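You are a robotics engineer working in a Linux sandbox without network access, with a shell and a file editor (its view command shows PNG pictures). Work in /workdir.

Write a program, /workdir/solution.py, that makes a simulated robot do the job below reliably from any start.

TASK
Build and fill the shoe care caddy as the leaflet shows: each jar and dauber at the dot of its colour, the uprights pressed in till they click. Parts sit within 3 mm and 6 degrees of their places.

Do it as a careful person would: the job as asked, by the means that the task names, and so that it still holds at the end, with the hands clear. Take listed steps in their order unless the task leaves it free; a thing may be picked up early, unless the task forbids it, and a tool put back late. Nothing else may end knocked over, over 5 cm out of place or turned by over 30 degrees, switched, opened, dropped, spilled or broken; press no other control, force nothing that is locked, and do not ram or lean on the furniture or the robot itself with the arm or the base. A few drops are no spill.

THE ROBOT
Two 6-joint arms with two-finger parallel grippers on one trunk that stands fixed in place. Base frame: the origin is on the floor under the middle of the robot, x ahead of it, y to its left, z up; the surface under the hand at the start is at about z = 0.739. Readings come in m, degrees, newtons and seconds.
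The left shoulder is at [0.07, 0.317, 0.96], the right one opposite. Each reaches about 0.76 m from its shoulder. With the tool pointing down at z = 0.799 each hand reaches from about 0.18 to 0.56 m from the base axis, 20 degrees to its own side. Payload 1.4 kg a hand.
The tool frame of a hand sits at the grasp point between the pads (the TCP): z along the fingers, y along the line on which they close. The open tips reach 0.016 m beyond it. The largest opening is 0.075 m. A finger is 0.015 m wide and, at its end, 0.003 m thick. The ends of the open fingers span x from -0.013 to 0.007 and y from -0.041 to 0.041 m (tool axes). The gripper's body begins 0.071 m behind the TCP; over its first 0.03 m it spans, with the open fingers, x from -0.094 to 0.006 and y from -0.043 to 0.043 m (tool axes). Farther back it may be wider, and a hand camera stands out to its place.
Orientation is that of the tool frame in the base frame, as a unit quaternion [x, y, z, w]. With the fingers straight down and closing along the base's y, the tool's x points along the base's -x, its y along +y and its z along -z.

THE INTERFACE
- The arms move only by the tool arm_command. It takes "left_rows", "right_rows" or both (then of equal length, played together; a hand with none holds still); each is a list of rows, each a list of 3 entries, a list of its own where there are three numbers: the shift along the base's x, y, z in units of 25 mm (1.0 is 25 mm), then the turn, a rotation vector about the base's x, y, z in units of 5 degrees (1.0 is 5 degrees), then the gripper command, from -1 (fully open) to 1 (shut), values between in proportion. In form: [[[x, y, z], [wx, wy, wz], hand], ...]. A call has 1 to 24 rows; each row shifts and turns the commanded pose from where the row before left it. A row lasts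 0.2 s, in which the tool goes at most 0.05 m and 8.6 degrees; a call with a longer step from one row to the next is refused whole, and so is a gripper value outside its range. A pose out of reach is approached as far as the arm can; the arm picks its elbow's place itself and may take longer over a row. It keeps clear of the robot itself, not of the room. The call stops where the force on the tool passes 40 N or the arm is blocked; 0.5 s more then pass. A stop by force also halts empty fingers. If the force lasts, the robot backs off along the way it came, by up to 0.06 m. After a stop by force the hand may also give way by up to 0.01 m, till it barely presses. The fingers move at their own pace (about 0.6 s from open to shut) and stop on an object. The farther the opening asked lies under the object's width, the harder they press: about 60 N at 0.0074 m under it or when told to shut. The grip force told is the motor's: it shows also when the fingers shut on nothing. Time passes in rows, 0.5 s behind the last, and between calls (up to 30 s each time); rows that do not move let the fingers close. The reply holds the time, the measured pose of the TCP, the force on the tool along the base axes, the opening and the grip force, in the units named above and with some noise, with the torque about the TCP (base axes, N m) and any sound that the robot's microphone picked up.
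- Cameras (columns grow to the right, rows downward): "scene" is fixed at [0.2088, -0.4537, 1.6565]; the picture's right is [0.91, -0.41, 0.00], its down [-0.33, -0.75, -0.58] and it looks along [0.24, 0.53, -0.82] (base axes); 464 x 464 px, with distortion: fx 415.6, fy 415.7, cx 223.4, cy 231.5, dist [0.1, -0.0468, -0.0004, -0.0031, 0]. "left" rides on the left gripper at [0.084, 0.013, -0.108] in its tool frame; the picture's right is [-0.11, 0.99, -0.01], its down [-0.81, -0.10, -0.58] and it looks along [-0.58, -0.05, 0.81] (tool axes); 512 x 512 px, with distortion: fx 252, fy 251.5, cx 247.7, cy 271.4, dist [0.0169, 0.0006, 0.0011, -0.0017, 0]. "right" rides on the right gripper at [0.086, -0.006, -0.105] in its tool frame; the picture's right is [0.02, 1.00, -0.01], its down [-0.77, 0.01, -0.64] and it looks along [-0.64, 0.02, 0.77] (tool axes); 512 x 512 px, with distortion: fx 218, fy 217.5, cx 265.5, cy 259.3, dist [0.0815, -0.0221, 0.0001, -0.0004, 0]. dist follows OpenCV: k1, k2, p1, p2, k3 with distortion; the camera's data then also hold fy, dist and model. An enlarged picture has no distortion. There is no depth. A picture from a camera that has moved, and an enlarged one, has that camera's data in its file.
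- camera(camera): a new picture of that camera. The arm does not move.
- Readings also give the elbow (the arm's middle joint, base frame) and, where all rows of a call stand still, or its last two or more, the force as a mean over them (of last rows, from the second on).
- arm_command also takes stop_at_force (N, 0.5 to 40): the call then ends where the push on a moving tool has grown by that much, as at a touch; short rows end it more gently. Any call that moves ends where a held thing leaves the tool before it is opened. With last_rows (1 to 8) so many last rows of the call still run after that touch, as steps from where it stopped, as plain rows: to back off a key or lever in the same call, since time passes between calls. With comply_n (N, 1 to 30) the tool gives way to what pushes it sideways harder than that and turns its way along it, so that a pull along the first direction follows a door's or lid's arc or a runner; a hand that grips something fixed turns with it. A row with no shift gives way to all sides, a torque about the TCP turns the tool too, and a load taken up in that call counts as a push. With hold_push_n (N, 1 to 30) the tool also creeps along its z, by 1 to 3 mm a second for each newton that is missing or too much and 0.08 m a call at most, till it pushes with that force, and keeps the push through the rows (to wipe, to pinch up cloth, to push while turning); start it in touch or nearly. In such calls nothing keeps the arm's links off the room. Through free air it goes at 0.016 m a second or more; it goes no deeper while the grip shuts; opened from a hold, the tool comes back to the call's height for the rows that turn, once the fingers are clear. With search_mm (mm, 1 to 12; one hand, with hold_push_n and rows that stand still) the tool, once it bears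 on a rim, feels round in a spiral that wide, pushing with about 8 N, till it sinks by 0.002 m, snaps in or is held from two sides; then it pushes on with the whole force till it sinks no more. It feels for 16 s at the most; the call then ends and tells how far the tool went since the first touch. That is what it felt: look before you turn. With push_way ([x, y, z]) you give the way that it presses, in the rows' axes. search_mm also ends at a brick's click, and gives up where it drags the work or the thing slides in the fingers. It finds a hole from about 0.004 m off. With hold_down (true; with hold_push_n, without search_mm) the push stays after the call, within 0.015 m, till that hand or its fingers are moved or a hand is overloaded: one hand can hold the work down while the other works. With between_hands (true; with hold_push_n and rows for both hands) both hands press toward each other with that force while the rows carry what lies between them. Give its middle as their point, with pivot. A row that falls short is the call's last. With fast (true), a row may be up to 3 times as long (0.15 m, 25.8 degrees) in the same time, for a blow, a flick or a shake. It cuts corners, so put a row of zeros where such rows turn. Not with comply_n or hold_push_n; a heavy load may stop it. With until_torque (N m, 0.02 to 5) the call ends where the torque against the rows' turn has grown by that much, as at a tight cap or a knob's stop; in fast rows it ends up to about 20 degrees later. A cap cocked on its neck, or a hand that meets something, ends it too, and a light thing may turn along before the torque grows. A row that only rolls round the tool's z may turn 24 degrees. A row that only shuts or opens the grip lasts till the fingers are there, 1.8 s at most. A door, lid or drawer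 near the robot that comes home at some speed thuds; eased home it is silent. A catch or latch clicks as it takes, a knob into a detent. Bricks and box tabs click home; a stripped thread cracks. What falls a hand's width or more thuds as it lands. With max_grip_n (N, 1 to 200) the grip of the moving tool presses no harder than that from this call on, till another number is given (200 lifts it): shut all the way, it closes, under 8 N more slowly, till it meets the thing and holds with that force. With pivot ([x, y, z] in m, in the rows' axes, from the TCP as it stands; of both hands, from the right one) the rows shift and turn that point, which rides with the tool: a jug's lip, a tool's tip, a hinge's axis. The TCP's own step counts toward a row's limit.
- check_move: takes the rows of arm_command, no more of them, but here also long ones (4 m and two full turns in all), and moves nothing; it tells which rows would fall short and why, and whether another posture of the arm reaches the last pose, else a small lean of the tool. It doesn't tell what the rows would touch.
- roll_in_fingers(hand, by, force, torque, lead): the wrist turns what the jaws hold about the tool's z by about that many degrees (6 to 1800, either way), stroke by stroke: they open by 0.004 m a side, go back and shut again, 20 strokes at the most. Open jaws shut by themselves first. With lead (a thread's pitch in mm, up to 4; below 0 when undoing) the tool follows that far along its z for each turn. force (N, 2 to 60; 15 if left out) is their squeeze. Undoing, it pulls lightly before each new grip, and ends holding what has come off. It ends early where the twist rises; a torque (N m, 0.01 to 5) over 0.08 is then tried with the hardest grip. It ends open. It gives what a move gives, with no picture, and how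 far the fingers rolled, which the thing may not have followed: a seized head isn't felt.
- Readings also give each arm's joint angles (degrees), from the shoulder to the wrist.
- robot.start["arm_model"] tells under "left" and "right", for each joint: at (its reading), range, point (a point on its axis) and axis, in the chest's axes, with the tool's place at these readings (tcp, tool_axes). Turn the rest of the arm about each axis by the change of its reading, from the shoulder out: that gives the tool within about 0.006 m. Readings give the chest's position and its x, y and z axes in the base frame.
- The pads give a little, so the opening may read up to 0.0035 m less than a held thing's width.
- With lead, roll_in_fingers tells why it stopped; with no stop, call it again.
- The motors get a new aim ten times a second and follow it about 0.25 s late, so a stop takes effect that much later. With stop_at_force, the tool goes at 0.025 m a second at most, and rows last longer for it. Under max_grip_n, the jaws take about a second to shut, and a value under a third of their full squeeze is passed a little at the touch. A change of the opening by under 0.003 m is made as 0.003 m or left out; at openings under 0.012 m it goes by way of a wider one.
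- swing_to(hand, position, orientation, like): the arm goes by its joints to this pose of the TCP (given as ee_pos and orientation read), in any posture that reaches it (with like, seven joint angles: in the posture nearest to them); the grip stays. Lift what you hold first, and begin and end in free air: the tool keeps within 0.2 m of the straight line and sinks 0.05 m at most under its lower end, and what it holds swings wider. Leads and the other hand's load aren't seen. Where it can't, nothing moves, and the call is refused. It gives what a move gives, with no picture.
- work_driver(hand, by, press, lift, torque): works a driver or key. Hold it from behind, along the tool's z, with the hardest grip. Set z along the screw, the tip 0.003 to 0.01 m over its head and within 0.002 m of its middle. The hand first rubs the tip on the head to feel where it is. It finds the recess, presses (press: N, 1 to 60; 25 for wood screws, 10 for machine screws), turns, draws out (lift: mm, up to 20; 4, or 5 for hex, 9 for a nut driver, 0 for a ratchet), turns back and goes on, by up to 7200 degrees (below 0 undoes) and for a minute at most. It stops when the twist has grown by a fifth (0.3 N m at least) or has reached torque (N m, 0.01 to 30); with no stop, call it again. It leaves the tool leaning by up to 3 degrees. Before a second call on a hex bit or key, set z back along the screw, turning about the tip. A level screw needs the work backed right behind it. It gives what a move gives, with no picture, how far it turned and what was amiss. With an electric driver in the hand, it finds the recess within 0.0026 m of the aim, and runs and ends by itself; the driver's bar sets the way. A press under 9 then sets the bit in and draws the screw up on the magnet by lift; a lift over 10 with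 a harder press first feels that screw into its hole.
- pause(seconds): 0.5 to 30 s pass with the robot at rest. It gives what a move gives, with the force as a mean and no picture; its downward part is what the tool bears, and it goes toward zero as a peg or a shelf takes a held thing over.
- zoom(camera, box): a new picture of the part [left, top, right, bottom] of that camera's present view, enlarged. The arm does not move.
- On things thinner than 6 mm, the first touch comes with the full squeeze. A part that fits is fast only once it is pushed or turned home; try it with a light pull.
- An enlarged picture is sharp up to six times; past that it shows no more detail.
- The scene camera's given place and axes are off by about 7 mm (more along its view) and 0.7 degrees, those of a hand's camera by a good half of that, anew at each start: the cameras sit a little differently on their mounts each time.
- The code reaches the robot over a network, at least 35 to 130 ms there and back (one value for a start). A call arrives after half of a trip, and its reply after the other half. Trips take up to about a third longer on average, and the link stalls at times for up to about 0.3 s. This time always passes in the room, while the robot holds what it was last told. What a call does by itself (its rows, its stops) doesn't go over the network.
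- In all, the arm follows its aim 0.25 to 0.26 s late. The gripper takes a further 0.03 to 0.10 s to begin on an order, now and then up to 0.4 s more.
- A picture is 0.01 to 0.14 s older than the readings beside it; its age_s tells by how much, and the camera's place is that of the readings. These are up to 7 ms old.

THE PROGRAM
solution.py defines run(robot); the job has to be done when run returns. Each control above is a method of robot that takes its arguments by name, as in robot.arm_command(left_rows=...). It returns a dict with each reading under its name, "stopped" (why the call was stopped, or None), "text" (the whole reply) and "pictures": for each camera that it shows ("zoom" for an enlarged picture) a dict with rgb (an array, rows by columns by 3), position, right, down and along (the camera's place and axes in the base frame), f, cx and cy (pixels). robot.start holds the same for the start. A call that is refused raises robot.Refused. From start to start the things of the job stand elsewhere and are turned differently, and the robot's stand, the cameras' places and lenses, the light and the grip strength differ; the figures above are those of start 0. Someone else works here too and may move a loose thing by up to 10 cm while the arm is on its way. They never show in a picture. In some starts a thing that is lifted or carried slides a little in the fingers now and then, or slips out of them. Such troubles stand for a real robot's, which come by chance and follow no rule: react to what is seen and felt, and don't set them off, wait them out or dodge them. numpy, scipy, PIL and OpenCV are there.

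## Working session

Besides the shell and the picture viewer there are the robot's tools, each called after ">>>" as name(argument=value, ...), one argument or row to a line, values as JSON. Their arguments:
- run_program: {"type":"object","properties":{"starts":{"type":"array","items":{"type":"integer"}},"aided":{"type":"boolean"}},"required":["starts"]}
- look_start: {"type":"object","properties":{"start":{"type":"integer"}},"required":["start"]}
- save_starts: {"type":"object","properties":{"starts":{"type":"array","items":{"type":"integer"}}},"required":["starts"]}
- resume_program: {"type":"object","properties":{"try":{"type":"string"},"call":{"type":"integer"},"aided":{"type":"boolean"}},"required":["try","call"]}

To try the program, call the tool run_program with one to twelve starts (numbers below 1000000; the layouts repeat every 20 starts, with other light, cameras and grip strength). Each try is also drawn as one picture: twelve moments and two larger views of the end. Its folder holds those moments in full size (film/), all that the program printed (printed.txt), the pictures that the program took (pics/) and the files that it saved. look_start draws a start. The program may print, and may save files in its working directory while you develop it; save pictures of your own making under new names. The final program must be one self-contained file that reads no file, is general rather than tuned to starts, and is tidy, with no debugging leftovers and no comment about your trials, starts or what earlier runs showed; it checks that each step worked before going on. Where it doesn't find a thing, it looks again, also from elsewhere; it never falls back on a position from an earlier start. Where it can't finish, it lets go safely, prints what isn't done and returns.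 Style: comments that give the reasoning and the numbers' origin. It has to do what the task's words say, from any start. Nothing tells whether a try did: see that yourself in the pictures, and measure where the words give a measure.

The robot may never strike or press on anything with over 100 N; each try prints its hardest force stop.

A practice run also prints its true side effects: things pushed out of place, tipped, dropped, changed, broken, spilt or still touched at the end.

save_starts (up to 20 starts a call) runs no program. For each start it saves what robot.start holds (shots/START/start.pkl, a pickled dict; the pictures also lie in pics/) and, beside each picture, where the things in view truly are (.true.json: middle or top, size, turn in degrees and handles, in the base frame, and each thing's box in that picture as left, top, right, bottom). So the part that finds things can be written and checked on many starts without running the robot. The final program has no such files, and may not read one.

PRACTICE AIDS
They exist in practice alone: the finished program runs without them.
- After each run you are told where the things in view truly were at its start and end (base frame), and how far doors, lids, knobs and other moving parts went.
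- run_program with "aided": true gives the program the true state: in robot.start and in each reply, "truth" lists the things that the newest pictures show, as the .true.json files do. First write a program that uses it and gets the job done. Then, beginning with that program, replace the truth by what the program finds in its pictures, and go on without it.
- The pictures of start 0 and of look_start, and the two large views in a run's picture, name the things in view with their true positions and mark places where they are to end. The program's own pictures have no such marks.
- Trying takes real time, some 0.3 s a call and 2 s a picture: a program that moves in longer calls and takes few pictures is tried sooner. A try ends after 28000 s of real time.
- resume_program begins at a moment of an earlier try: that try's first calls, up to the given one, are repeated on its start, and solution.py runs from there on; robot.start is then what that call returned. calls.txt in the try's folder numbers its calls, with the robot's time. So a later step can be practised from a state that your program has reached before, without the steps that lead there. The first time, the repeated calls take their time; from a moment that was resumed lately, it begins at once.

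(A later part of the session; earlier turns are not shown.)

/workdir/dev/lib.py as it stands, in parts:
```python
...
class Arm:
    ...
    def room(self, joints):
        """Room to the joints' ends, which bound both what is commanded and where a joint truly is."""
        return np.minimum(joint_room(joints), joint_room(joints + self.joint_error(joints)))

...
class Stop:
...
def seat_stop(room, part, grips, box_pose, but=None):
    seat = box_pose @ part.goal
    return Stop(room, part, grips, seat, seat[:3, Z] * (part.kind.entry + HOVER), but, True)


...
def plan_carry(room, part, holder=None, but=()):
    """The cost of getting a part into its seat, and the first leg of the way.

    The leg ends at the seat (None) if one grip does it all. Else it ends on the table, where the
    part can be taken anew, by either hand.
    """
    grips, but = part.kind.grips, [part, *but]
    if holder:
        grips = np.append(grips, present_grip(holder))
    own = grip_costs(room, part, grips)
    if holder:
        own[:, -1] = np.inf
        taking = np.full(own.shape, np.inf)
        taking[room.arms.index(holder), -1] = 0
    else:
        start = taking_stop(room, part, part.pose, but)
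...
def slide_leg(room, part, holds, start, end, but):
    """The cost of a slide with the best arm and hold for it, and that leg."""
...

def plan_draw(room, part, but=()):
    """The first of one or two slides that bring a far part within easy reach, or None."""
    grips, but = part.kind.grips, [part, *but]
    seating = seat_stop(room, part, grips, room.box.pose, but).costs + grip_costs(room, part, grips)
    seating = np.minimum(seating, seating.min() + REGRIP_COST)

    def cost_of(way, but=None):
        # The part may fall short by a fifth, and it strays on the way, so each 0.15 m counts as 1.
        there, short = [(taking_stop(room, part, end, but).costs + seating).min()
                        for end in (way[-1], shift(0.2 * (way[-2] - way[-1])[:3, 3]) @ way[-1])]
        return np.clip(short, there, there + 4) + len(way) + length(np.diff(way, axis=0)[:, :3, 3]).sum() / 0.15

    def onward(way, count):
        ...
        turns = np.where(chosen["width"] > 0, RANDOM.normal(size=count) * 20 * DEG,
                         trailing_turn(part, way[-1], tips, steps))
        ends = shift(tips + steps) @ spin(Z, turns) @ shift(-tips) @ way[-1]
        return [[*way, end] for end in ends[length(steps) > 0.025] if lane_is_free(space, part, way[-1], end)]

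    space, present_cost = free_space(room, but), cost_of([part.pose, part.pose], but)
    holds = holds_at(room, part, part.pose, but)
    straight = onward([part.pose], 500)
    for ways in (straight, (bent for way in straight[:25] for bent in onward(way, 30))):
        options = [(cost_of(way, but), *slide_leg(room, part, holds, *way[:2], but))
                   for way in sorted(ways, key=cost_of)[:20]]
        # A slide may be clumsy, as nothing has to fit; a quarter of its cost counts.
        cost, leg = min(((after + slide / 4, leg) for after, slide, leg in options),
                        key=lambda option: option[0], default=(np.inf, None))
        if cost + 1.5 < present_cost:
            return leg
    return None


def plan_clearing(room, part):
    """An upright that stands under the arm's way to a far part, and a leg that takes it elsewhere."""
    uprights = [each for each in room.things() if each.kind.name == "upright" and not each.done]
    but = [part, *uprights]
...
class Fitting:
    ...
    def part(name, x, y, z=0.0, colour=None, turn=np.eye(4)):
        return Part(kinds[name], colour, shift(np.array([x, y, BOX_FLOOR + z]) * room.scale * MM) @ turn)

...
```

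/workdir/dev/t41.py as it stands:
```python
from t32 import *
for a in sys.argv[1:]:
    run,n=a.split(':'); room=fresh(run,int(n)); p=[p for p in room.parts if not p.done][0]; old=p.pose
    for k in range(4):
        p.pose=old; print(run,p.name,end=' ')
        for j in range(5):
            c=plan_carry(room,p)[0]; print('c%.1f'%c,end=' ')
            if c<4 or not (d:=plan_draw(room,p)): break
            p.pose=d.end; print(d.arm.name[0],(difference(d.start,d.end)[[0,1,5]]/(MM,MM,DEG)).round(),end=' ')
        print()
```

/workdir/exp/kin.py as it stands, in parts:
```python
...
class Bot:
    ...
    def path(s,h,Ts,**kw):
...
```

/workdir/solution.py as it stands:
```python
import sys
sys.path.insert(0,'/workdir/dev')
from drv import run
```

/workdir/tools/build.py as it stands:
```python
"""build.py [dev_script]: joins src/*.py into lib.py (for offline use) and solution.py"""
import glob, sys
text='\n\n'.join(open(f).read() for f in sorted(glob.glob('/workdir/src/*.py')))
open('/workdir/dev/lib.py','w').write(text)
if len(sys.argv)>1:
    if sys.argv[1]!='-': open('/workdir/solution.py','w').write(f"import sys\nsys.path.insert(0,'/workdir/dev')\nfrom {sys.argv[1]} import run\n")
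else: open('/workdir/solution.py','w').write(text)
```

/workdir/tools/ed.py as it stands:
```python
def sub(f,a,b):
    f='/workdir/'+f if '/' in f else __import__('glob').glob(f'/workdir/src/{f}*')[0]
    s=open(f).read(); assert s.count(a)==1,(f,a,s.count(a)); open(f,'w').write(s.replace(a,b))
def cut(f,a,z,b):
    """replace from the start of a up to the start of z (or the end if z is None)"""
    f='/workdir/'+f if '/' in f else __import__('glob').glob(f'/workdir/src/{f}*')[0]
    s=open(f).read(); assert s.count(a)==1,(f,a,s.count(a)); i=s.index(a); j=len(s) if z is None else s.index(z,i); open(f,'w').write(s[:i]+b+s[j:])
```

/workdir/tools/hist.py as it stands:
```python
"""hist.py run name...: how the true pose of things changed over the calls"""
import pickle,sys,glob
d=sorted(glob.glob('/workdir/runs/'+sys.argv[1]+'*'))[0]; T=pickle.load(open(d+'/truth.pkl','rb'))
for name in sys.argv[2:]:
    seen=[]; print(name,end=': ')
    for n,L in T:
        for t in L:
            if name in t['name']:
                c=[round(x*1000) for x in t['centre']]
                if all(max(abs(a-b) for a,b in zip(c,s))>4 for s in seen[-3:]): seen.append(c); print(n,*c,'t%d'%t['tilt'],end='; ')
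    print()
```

```bash
cd /workdir && cat > tmp/e.py <<'E'
import sys; sys.path.insert(0,'tools')
from ed import *
cut('65','    for ways in (straight, (bent','        if cost + 1.5 < present_cost','''    halfway = (way for way in straight[:80] if slide_leg(room, part, holds, *way, but)[0] < np.inf)
    for ways in (straight, (bent for way in itertools.islice(halfway, 30) for bent in onward(way, 60))):
        options = ((cost_of(way, but), *slide_leg(room, part, holds, *way[:2], but))
                   for way in sorted(ways, key=cost_of)[:60])
        # A slide may be clumsy, as nothing has to fit; a quarter of its cost counts.
        options = ((after + slide / 4, leg) for after, slide, leg in options if after + slide < np.inf)
        cost, leg = min(itertools.islice(options, 15), key=lambda option: option[0], default=(np.inf, None))
''')
sub('65','''            return leg
    return None


def plan_clearing''','''            return leg
        if present_cost < 7:
            break
    return None


def plan_clearing''')
sub('65','''def plan_draw(room, part, but=()):''','''def plan_draw(room, part):''')
sub('65','''    grips, but = part.kind.grips, [part, *but]
    seating = seat_stop(room, part, grips, room.box.pose, but).costs + grip''','''    grips, but = part.kind.grips, [part]
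    seating = seat_stop(room, part, grips, room.box.pose, but).costs + grip''')
E
python tmp/e.py; python tools/build.py drv; cd dev; time python t41.py 032_start24:989 031_start34:576; cat ../src/30_vision.py
```

```text
032_start24 bar cinf l [  -6. -108.   -1.] cinf r [-52. -37. -30.] c5.5 
032_start24 bar cinf l [ -8. -96.  -2.] cinf r [-30. -21. -20.] c5.9 
032_start24 bar cinf l [-30.  46.  -0.] cinf l [  -5. -126.   -0.] cinf r [-31. -39. -18.] cinf r [ -64. -201.    0.] c2.4 
032_start24 bar cinf l [  11. -104.    0.] cinf r [-60. -49. -32.] c4.8 
031_start34 red jar cinf l [-24. -10.   1.] c4.3 
031_start34 red jar cinf l [ 14. -25. -18.] c2.5 
031_start34 red jar cinf l [ 14. -22.  -7.] c2.7 
031_start34 red jar cinf l [ 22. -31. -19.] c2.2 
# ------------------------------------------------------------------------------------------------
# Pictures, and the fit of shapes to the edges in them.
# ------------------------------------------------------------------------------------------------
CAMERA_SPREAD = spread(1.2, 0.25)       # of a hand camera's pose once the arm is calibrated


class View:
    """An enlarged picture from a hand's camera; enlarged pictures are free of distortion."""

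    def __init__(self, picture, arm):
        self.rgb = cv2.GaussianBlur(np.asarray(picture["rgb"], np.uint8), (0, 0), 0.8)
        self.size = len(self.rgb)
        self.focal = picture["f"]
        self.centre = np.array([picture["cx"], picture["cy"]])
        self.stated_pose = stated_camera(picture)
        self.arm = arm
        self.postures = [(each, each.joints, each.width) for each in (arm, arm.other)]
        self.labels = None
        self.relocate()

    def relocate(self):
        """Works out, by the present calibration, where the camera and both arms were."""
        self.pose = self.arm.true_camera(self.postures[0][1], self.stated_pose)
        self.balls = np.vstack([arm.balls(joints, width) for arm, joints, width in self.postures])

    def pixels(self, points):
        """Where points given in the camera's frame show."""
        return points[..., :2] / np.maximum(points[..., 2:], MM) * self.focal + self.centre

    def frames(self, pixels):
        return ((pixels > 4) & (pixels < self.size - 5)).all(-1)

    def colours(self, pixels):
        where = np.asarray(pixels, np.float32).reshape(len(pixels), -1, 2)
        found = cv2.remap(self.rgb, where, None, cv2.INTER_LINEAR, borderMode=cv2.BORDER_REPLICATE)
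        return found.reshape(pixels.shape[:-1] + (3,)).astype(np.float32)

    def colours_at(self, points):
        return self.colours(self.pixels(apply(inverse(self.pose), points)))

    def on_level(self, pixels, height):
        """Where the rays through these pixels meet a level plane."""
        rays = np.c_[(pixels - self.centre) / self.focal, np.ones(len(pixels))] @ self.pose[:3, :3].T
        return self.pose[:3, 3] + rays * (height - self.pose[Z, 3]) / np.minimum(rays[:, 2:], -0.05)

    def shows(self, points, things=()):
        """Which points of the room are in the picture and behind neither an arm nor a thing."""
        shown = self.frames(self.pixels(apply(inverse(self.pose), points)))
        shown[shown] = in_sight(self.pose[:3, 3], points[shown], self.balls, things)
        return shown

    def edges_across(self, pixels, normals, reach):
        """The four strongest edges within reach of each pixel along its normal: offset, weight."""
        steps = np.arange(-reach - 2, reach + 3)
        line = pixels[:, None] + steps[:, None] * normals[:, None]
        aside = (normals[:, ::-1] * (-1.5, 1.5))[:, None]
        profile = sum(self.colours(line + side * aside) for side in (-1, 0, 1)) / 3
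        slope = length(profile[:, 2:] - profile[:, :-2])
        before, here, after = slope[:, :-2], slope[:, 1:-1], slope[:, 2:]
        contrast = here * ((here > before) & (here >= after)) / (length(profile[:, 2:-2]) + 40)
        offsets = steps[2:-2] + (before - after) / np.minimum(2 * (before + after) - 4 * here, -1e-6)
        best = np.argsort(-contrast, axis=1)[:, :4]
        # Grain and noise stay near 2 % contrast; an edge between two faces has 10 % or more.
        weights = np.clip((np.take_along_axis(contrast, best, 1) - 0.02) / 0.08, 0, 1)
        return np.take_along_axis(offsets, best, 1), weights


def stated_camera(picture):
    pose = shift(picture["position"])
    axes = np.array([picture["right"], picture["down"], picture["along"]]).T
    pose[:3, :3] = Rotation.from_matrix(axes).as_matrix()
    return pose


def in_sight(eye, points, balls, things=()):
    """Which points have a free line to the eye. 3 mm on each ball close the gaps between them."""
    rays, centres = unit(points - eye), balls[:, :3] - eye
    along = rays @ centres.T
    passes = length(centres) ** 2 - along ** 2 > (balls[:, 3] + 3 * MM) ** 2
    # The balls of the camera's own housing and stalk lie at the eye, out of its view.
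    aside = (along < 0) | (along > length(points - eye)[:, None]) | (length(centres) < 0.05)
    free = (passes | aside).all(1)
    for thing in things:
        centre = thing.middle - eye
        near = free & (length(np.cross(rays, centre)) < thing.shape.radius)
        if near.any():
            local = inverse(thing.pose)
            free[near] = ~thing.shape.crossed(place(local, eye), apply(local, points[near]),
                                              0.7 * MM).any(1)
    return free


class Link:
    """An uncertain pose. Its spread is given in the frame of the pivot, which it turns about."""

    def __init__(self, pose, sigma, pivot=None):
        self.pivot = pose if pivot is None else pivot
        self.rest = inverse(self.pivot) @ pose
        self.sigma = sigma
        self.change = np.zeros(6)

    @property
    def pose(self):
        return self.pivot @ nudge(self.change) @ self.rest


class Sight:
    """The edges of a shape that a view shows.

    camera is the view's own link and chain leads from the room to the shape, so one fit can join
    both cameras, the box and a part that hangs on one camera's hand.
    """

    def __init__(self, view, shape, camera, chain, hiding=(), floor=None):
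        self.view, self.camera, self.chain = view, camera, chain
        to_camera = self.frames()[0]
        index = shape.edges_seen_from(inverse(to_camera)[:3, 3])
        # Keep a point every few pixels, so that far and foreshortened edges count for less.
        ends = [view.pixels(apply(to_camera, shape.points[index] + side * shape.steps[index]))
                for side in (-0.5, 0.5)]
        drawn = np.cumsum(length(ends[1] - ends[0]) * view.frames(ends[0]) * view.frames(ends[1]))
        index = index[np.diff(drawn // max(3.0, drawn.max(initial=0) / 600), prepend=0) > 0]
        shown = view.shows(apply(view.pose @ to_camera, shape.points[index]), hiding)
        if floor is not None:
            shown &= apply(camera.pose @ to_camera, shape.points[index])[:, Z] > floor
        self.points, self.steps = shape.points[index[shown]], shape.steps[index[shown]]
        self.found = np.zeros(len(self.points))

    def frames(self):
        """The shape's frame and each link's pivot, as the camera has them."""
        frame = inverse(self.camera.pose)
        pivots = [(self.camera, -1, frame @ self.camera.pivot @ shift(self.camera.change[:3]))]
        for link in self.chain:
            pivots.append((link, 1, frame @ link.pivot @ shift(link.change[:3])))
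            frame = frame @ link.pose
        return frame, pivots

    def search(self, tolerance):
        """Looks for edges on both sides of where the links now put the shape's."""
        frame = self.frames()[0]
        points = apply(frame, self.points)
        pixels = self.view.pixels(points)
        ahead = self.view.pixels(apply(frame, self.points + 0.1 * self.steps))
        self.normals = unit(ahead - pixels)[:, ::-1] * (1, -1)
        self.per_metre = self.view.focal / max(np.median(points[:, Z]), 0.05)
        self.window = max(tolerance * self.per_metre, 0.7)
        offsets, self.weights = self.view.edges_across(pixels, self.normals,
                                                       int(2.5 * self.window) + 1)
        self.targets = (pixels * self.normals).sum(1)[:, None] + offsets

    def equations(self, links):
        """Weighted misses of the edge points, and how they change with the links."""
        frame, pivots = self.frames()
        points = apply(frame, self.points)
        misses = self.targets - (self.view.pixels(points) * self.normals).sum(1)[:, None]
        belief = self.weights * np.exp(-0.5 * (misses / self.window) ** 2)
        total = belief.sum(1)
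        self.found = np.minimum(1.3 * total / (total + 0.3), 1)
        depth = np.maximum(points[:, 2:], MM)
        inward = -(self.normals * points[:, :2]).sum(1, keepdims=True) / depth
        slope = np.c_[self.normals, inward] * self.view.focal / depth
        rows = np.zeros((len(points), len(links), 6))
        for link, sign, pivot in pivots:
            lever = np.cross(points - pivot[:3, 3], slope)
            rows[:, links.index(link)] += sign * np.c_[slope @ pivot[:3, :3], lever @ pivot[:3, :3]]
        # Neighbouring points share the model's error, so each counts as good to only about 1 mm.
        weight = np.sqrt(self.found / (2 + (MM * self.per_metre) ** 2 + (2 * self.window) ** 2))
        return (rows.reshape(len(points), -1) * weight[:, None],
                (belief * misses).sum(1) / (total + 1e-9) * weight)


def fit(sights, tolerance, finest=0.3 * MM):
    """Moves the links till the edges match, narrowing the search. Returns the information matrix."""
    links = list(dict.fromkeys(link for s in sights for link in (s.camera, *s.chain)))
    sigma = np.concatenate([link.sigma for link in links])
    sights = [sight for sight in sights if len(sight.points)]
    rounds = int(np.ceil(np.log(tolerance / finest) / np.log(1.7))) + 1
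    for window in np.geomspace(tolerance, finest, rounds):
        for sight in sights:
            sight.search(window)
        for _ in range(3):
            information = np.diag(sigma ** -2.0)
            pull = -np.concatenate([link.change for link in links]) / sigma ** 2
            for sight in sights:
                rows, misses = sight.equations(links)
                information += rows.T @ rows
                pull += rows.T @ misses
            for link, step in zip(links, np.linalg.solve(information, pull).reshape(-1, 6)):
                link.change = link.change + step
    return information


def match(sights):
    """The share of the expected edge points that the last fit found; a few points prove nothing.

    Any straight strip has a plank's long edges, so the edges of a rarer direction count for more.
    """
    found = np.concatenate([sight.found for sight in sights])
    ways = np.concatenate([np.abs(sight.steps).argmax(1) for sight in sights])
    weights = (np.bincount(ways)[ways] + 20.0) ** -0.8
    return found @ weights / (weights.sum() + 1e-9) * min(len(found) / 30, 1)


def best_of(tries, link, links, fit_once, enough=0.95):
    """Repeats a fit with one link started at random. Keeps the best one and returns its match.

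    A thin part's two edges look alike, so a single fit may settle on the wrong one.
    """
    start, results = [each.change for each in links], []
    while len(results) < tries and not any(quality > enough for quality, _ in results):
        for each, change in zip(links, start):
            each.change = change
        if results:
            link.change = link.change + RANDOM.normal(size=6) * link.sigma
        results.append((fit_once(), [each.change for each in links]))
    quality, best = max(results, key=lambda result: result[0])
    for each, change in zip(links, best):
        each.change = change
    return quality
real	2m46.454s
user	3m2.827s
sys	0m0.404s
```

```bash
cd /workdir && grep -l "leaves\|left the\|slip" runs/*/log.txt runs/*/printed.txt 2>/dev/null | head; grep -h "^!!" runs/*/log.txt | sed 's/[0-9.]\+/N/g' | sort | uniq -c | sort -rn | head -12 | cut -c1-170; cat src/20_shapes.py | sed -n '/^class Shape/,$p'; sed -n '/^def go_and_view/,/^def [a-z_]*(/p;/^def survey/,/^def [a-z_]*(/p' src/55_calibrate.py; du -sh runs; df -h /workdir | tail -1
```

```text
runs/020_start1/log.txt
runs/027_start3/log.txt
runs/027_start9/log.txt
runs/030_start19/log.txt
     61 !! N  heard: snap
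     13 !! N  heard: pop
      6 !! N stopped in row N (left hand): the force on the tool passed its limit at N N (the readings are from after the stop); the commanded pose is now the measured on
      3 !! N  heard: pop, pop
      2 !! N stopped in row N (right hand): the arm was blocked (arm near the robot's body); the commanded pose is now the measured one
      2 !! N stopped in row N (left hand): the held thing left the tool; the commanded pose is now the measured one
      2 !! N stopped in row N (left hand): the arm was blocked; the commanded pose is now the measured one
      2 !! N  heard: snap, snap
      1 !! N stopped in row N (right hand): the held thing left the tool; the commanded pose is now the measured one
      1 !! N stopped in row N (left hand): the held thing left the tool; the commanded pose is now the measured one heard: thud
      1 !! N stopped in row N (left hand): the force on the tool passed its limit at N N (the readings are from after the stop) (hand on the other arm); the commanded pos
      1 !! N stopped in row N (left hand): the arm was blocked (upper arm on something outside); the commanded pose is now the measured one
class Shape:
    """Pieces joined and brought to metres at the scale of this kit."""

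    def __init__(self, scale, *pieces):
        self.solids = [solid * scale * MM for piece in pieces for solid in piece.solids]
        self.paints = [piece.paint for piece in pieces for _ in piece.solids]
        self.slabs = np.array([np.sort(solid @ BOUNDS.T, axis=0)[[0, -1]] for solid in self.solids])
        self.corners = np.vstack(self.solids)
        self.size = np.ptp(self.corners, axis=0)
        self.middle = self.corners.min(0) + self.size / 2
        self.radius = length(self.corners - self.middle).max()

        edges = np.vstack([piece.edges for piece in pieces])
        starts, runs = edges[:, 0] * scale * MM, (edges[:, 1] - edges[:, 0]) * scale * MM
        counts = np.ceil(length(runs) / EDGE_STEP).astype(int)
        edge = np.repeat(np.arange(len(edges)), counts)
        along = np.concatenate([(np.arange(count) + 0.5) / count for count in counts])
        self.points = starts[edge] + along[:, None] * runs[edge]
        self.steps = (runs / counts[:, None])[edge]
        self.normals = edges[edge, 2:]
        # Faces that meet at under 50 degrees belong to a curve, which shows only as an outline.
        self.sharp = self.normals.prod(1).sum(1) < np.cos(50 * DEG)
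        first_solid = np.cumsum([0] + [len(piece.solids) for piece in pieces[:-1]])
        owner = np.repeat(first_solid, [len(piece.edges) for piece in pieces])[edge]
        self.owner = np.where(self.normals.any((1, 2)), owner, -1)

    def distances(self, points):
        """How far each point is outside each solid at least; negative inside."""
        reach = (points @ BOUNDS.T)[..., None, :]
        return np.maximum(self.slabs[:, 0] - reach, reach - self.slabs[:, 1]).max(-1)

    def crossed(self, eye, points, margin):
        """For each point and solid, whether the line from the point to the eye runs through it."""
        start = (points @ BOUNDS.T)[:, None]
        run = BOUNDS @ eye - start + 1e-12
        near = (self.slabs[:, 0] - margin - start) / run
        far = (self.slabs[:, 1] + margin - start) / run
        enter, leave = np.minimum(near, far).max(-1), np.maximum(near, far).min(-1)
        return (leave > np.maximum(enter, 0)) & (enter < 1)

    def edges_seen_from(self, eye):
        """Indices of the edge points that show from this place in the shape's own frame."""
        facing = np.einsum("nkj,nj->nk", self.normals, eye - self.points) >= 0
        index = np.flatnonzero(np.where(self.sharp, facing.any(1), facing[:, 0] != facing[:, 1]))
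        crossed = self.crossed(eye, self.points[index], -0.1 * MM)
        # A round piece lies inside its own prism; its normals have already told what shows of it.
        crossed &= self.owner[index, None] != np.arange(len(self.solids))
        return index[~crossed.any(1)]
def go_and_view(room, arm, points, but=(), eyes=(), other=None):
    """Takes a hand to a close and free view of the points, from another side than the given eyes.

    other is a stack of the other arm's balls in the postures that it is about to take; the first
    one is to be seen past.
    """
    target = points.mean(0)
    nearest = 0.19 + length(points - target).max() / 2
    bearing, zenith, roll, up, aside = RANDOM.uniform(
        (0, 20, 0, 15, -25), (360, 65, 360, 38, 25), (30000, 5)).T * DEG
    distance = RANDOM.uniform(nearest, 0.55, len(bearing))
    cameras = (shift(target) @ spin(Z, bearing) @ spin(Y, np.pi - zenith) @ shift(-distance[:, None] * UP)
               @ spin(Z, roll) @ spin(Y, aside) @ spin(X, -up))
    joints = arm.joints_for(cameras @ inverse(arm.mount))
    rays = unit(cameras[:, :3, 3] - target)
    # Near, slanting, at an angle to the other eyes, and with the wrist not far from straight.
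    worth = np.sin(zenith) ** 0.5 / distance / (1 + length(joints[:, 4:] * (0.6, 0.3)) ** 2)
    for eye in eyes:
        worth *= length(np.cross(rays, unit(eye - target)))
    if other is None:
        other = arm.other.balls(arm.other.joints, arm.other.width)[None]
    index = np.flatnonzero(arm.room(joints) > 6 * DEG)
    index = index[room.gap_to_room(arm.balls(joints[index], arm.opening)) > 25 * MM][:600]
    index = index[room.clearance(arm, joints[index], arm.opening, np.vstack(other)) > 22 * MM]
    hiding = room.things(but)
    shown = [np.mean(in_clear_view(arm, camera, points) & in_sight(camera[:3, 3], points, other[0], hiding))
             for camera in cameras[index]]
    room.travel_to_best(arm, joints[index], worth[index] * np.square(shown))


def fit_box(room, view, pose, sigma, tolerance):
def survey(room, views, count):
    """Adds wide views of the table round the box, each of what has been seen least so far."""
    spots = grid(np.arange(0.05, 0.86, 0.04), np.arange(-0.8, 0.81, 0.04), [room.table + 0.02])
    reach = np.minimum(*[length((spots - arm.shoulder)[:, :2]) for arm in room.arms])
    spots = spots[(length(spots - room.box.middle) < 0.7) & (reach < 0.8)
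                  & (beyond(room.table_edges, spots) < 0.12) & (room.stand.distance(spots) > 0.04)]

    def detail(arm, cameras):
        rays = cameras[:, None, :3, 3] - spots
        return in_clear_view(arm, cameras, spots) * unit(rays)[..., Z] * (0.4 / length(rays)) ** 2

    def unhidden(cameras):
        return np.array([in_sight(eye, spots, np.zeros((0, 4)), room.things()) for eye in cameras[:, :3, 3]])

    seen, counted = np.zeros(len(spots)), 0
    for arm in room.free_arms():
        room.park(arm.other)
        for _ in range(count):
            for view in views[counted::2]:
                seen += (detail(view.arm, view.pose[None]) * unhidden(view.pose[None]))[0]
            counted = len(views)
            joints, cameras = lookouts(room, arm)
            best = np.argsort(np.sqrt(detail(arm, cameras)) @ np.exp(-seen))[-60:]
            gains = np.sqrt(detail(arm, cameras[best]) * unhidden(cameras[best])) @ np.exp(-seen)
            room.travel_to_best(arm, joints[best], gains)
            views += arm.look_round()
    return views
9.9G	runs
/dev/vda        252G   12G   70G  15% /
```

```bash
cd /workdir && for r in 020_start1 027_start3 027_start9 030_start19; do echo == $r; grep -B3 -A2 "left the tool;" runs/$r/log.txt | cut -c1-110 | head -7; done; python tools/hist.py 027_start3 'black cream jar' | cut -c1-300;  python tools/hist.py 027_start9 'black cream jar' | cut -c1-300; python tools/hist.py 020_start1 'shine brush' | cut -c1-200; sed -n 1,80p src/10_geometry.py | grep -A1 "^def\|^[A-Z]" | grep -v "^--" | cut -c1-120; cat dev/vw.py
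```

```text
== 020_start1
PLAN 3.3 right False
LAST LOOK 0.92 [ 2.3  0.2  0.7  0.   0.5 -0.1]
GRASP 45.2 45.0
!! 497 stopped in row 3 (right hand): the held thing left the tool; the commanded pose is now the measured one
Trouble: the right arm was stopped: stopped in row 3 (right hand): the held thing left the tool; the commanded
CLOSE brush 0.94 [-1. -0. -0.]
CLOSE black jar 0.13 [-3.  7. -0.]
== 027_start3
PLAN inf left False
LAST LOOK 0.99 [-0.3 -2.3 -1.7  0.1  0.4 -0.1]
GRASP 48.5 48.1
!! 575 stopped in row 3 (left hand): the held thing left the tool; the commanded pose is now the measured one
Trouble: the left arm was stopped: stopped in row 3 (left hand): the held thing left the tool; the commanded p
CLOSE red jar 0.38 [-30.  -1.  -0.]
CLOSE black dauber 0.96 [-14.  -1.  -0.]
== 027_start9
PLAN 8.0 left True
LAST LOOK 0.95 [ 0.5  0.1 -0.2  0.   0.1  0. ]
GRASP 49.4 51.0
!! 433 stopped in row 9 (left hand): the held thing left the tool; the commanded pose is now the measured one 
Trouble: the left arm was stopped: stopped in row 9 (left hand): the held thing left the tool; the commanded p
CLOSE black dauber 0.91 [ 1. -1.  0.]
CLOSE brown dauber 0.89 [ 1. -1. -0.]
== 030_start19
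CHECKPOINT 396 long divider cpu 207
PLAN 4.1 left False
RESYNC right 33
!! 399 stopped in row 8 (left hand): the held thing left the tool; the commanded pose is now the measured one
Trouble: the left arm was stopped: stopped in row 8 (left hand): the held thing left the tool; the commanded p
RESYNC left 17
RESYNC left 12
black cream jar: 1 382 341 759 t0; 483 382 340 772 t0; 484 382 340 781 t0; 485 382 340 804 t0; 488 383 38 814 t0; 493 387 33 800 t0; 497 386 34 775 t0; 502 385 33 770 t0; 846 378 34 767 t0; 
black cream jar: 1 732 191 757 t0; 428 734 196 757 t0; 430 730 196 762 t2; 431 734 195 783 t1; 432 734 195 801 t0; 433 718 176 757 t0; 499 716 179 764 t1; 500 719 179 780 t0; 501 718 179 802 t0; 503 328 -91 832 t1; 504 327 -92 817 t0; 509 322 -88 800 t0; 513 324 -87 795 t1; 518 325 -86 775 t0; 522 3
shine brush: 1 380 -285 763 t0; 496 380 -286 777 t0; 569 349 -278 763 t0; 586 326 -249 763 t0; 598 325 -289 763 t0; 614 319 -252 763 t0; 626 301 -224 763 t0; 644 277 -197 763 t0; 658 248 -174 763 t0; 
MM = 0.001
DEG = np.pi / 180
X, Y, Z = 0, 1, 2
UP = np.array([0.0, 0.0, 1.0])
RANDOM = np.random.default_rng(0)
inverse = np.linalg.inv
def length(vectors):
    return np.linalg.norm(vectors, axis=-1)
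def unit(vectors):
    return vectors / (length(vectors)[..., None] + 1e-12)
def shift(step):
    step = np.asarray(step, float)
def spin(axis, angle):
    angle = np.asarray(angle, float)
def place(pose, point):
    """One point, carried by a pose or by each pose of a stack."""
def apply(pose, points):
    """A list of points, carried by a pose or by each pose of a stack."""
def nudge(change):
    """The pose for six numbers: a shift and a rotation vector."""
def twist(pose):
    """The six numbers of a pose; undoes nudge."""
def difference(start, end):
    """Shift and turn from one pose to another, along the base's axes."""
def advance(pose, change):
    """A pose shifted, and turned about its own origin, along the base's axes; undoes difference."""
def heading(pose):
    return np.arctan2(pose[..., Y, X], pose[..., X, X])
def spread(millimetres, degrees):
    """Six standard deviations from one or three for the shift and one or three for the turn."""
def grid(*axes):
    """All combinations of the given values, one in each row."""
"""views_of(run, room, a, b): the views of calls a..b, rebuilt from pics and moves"""
from mv import *
import json
def views_of(run,room,a,b):
    d='/workdir/runs/'+run; calls=[l.split() for l in open(d+'/calls.txt')]
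    zs=[int(c[0]) for c in calls if c[0].isdigit() and c[-1]=='zoom']
    fs=sorted(glob.glob(d+'/pics/*_zoom.png'),key=lambda f:int(f.split('/')[-1].split('_')[0]))
    M=pickle.load(open(d+'/moves.pkl','rb')); out=[]
    for n,f in zip(zs,fs):
        if not a<=n<=b: continue
        p=json.load(open(f[:-3]+'json')); p['rgb']=cv2.imread(f)[:,:,::-1].copy()
        for arm in room.arms:
            m=[m for m in M if m[0]<=n and m[1]==arm.name][-1]; arm.joints=m[5]; arm.width=m[8]; arm.stated_tool=arm.stated(m[4]); arm.aim=arm.stated(m[3])
        arm=min(room.arms,key=lambda arm:length((arm.stated_tool@arm.stated_mount)[:3,3]-p['position']))
        v=View(p,arm); v.call=n; out.append(v)
    import collections
    C=collections.Counter((v.focal,*v.centre) for v in out)
    for v in out: v.wide=C[(v.focal,*v.centre)]>2 and v.focal>300
    return out
def truth_at(run,n):
    T=pickle.load(open('/workdir/runs/'+run+'/truth.pkl','rb')); out={}
    for k,L in T:
        if k>n: break
        for t in L: out[t['name'],tuple(np.round(np.array(t['centre'])/.01))]=t
    return list(out.values())
def first_cp(run): return min(int(f.split('cp')[-1][:-4]) for f in glob.glob(f'/workdir/runs/{run}/cp*.pkl'))
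def tpose(t): return shift(t['centre'])@spin(Z,t['yaw']*DEG)
def gauge_of(run):
    n=first_cp(run); room=cp(run,n); T=pickle.load(open('/workdir/runs/'+run+'/truth.pkl','rb'))
    b=[t for k,L in T if k<=n for t in L if t['name']=='caddy box'][-1]
    return room.box.pose@shift(room.box.shape.middle)@inverse(tpose(b))
```

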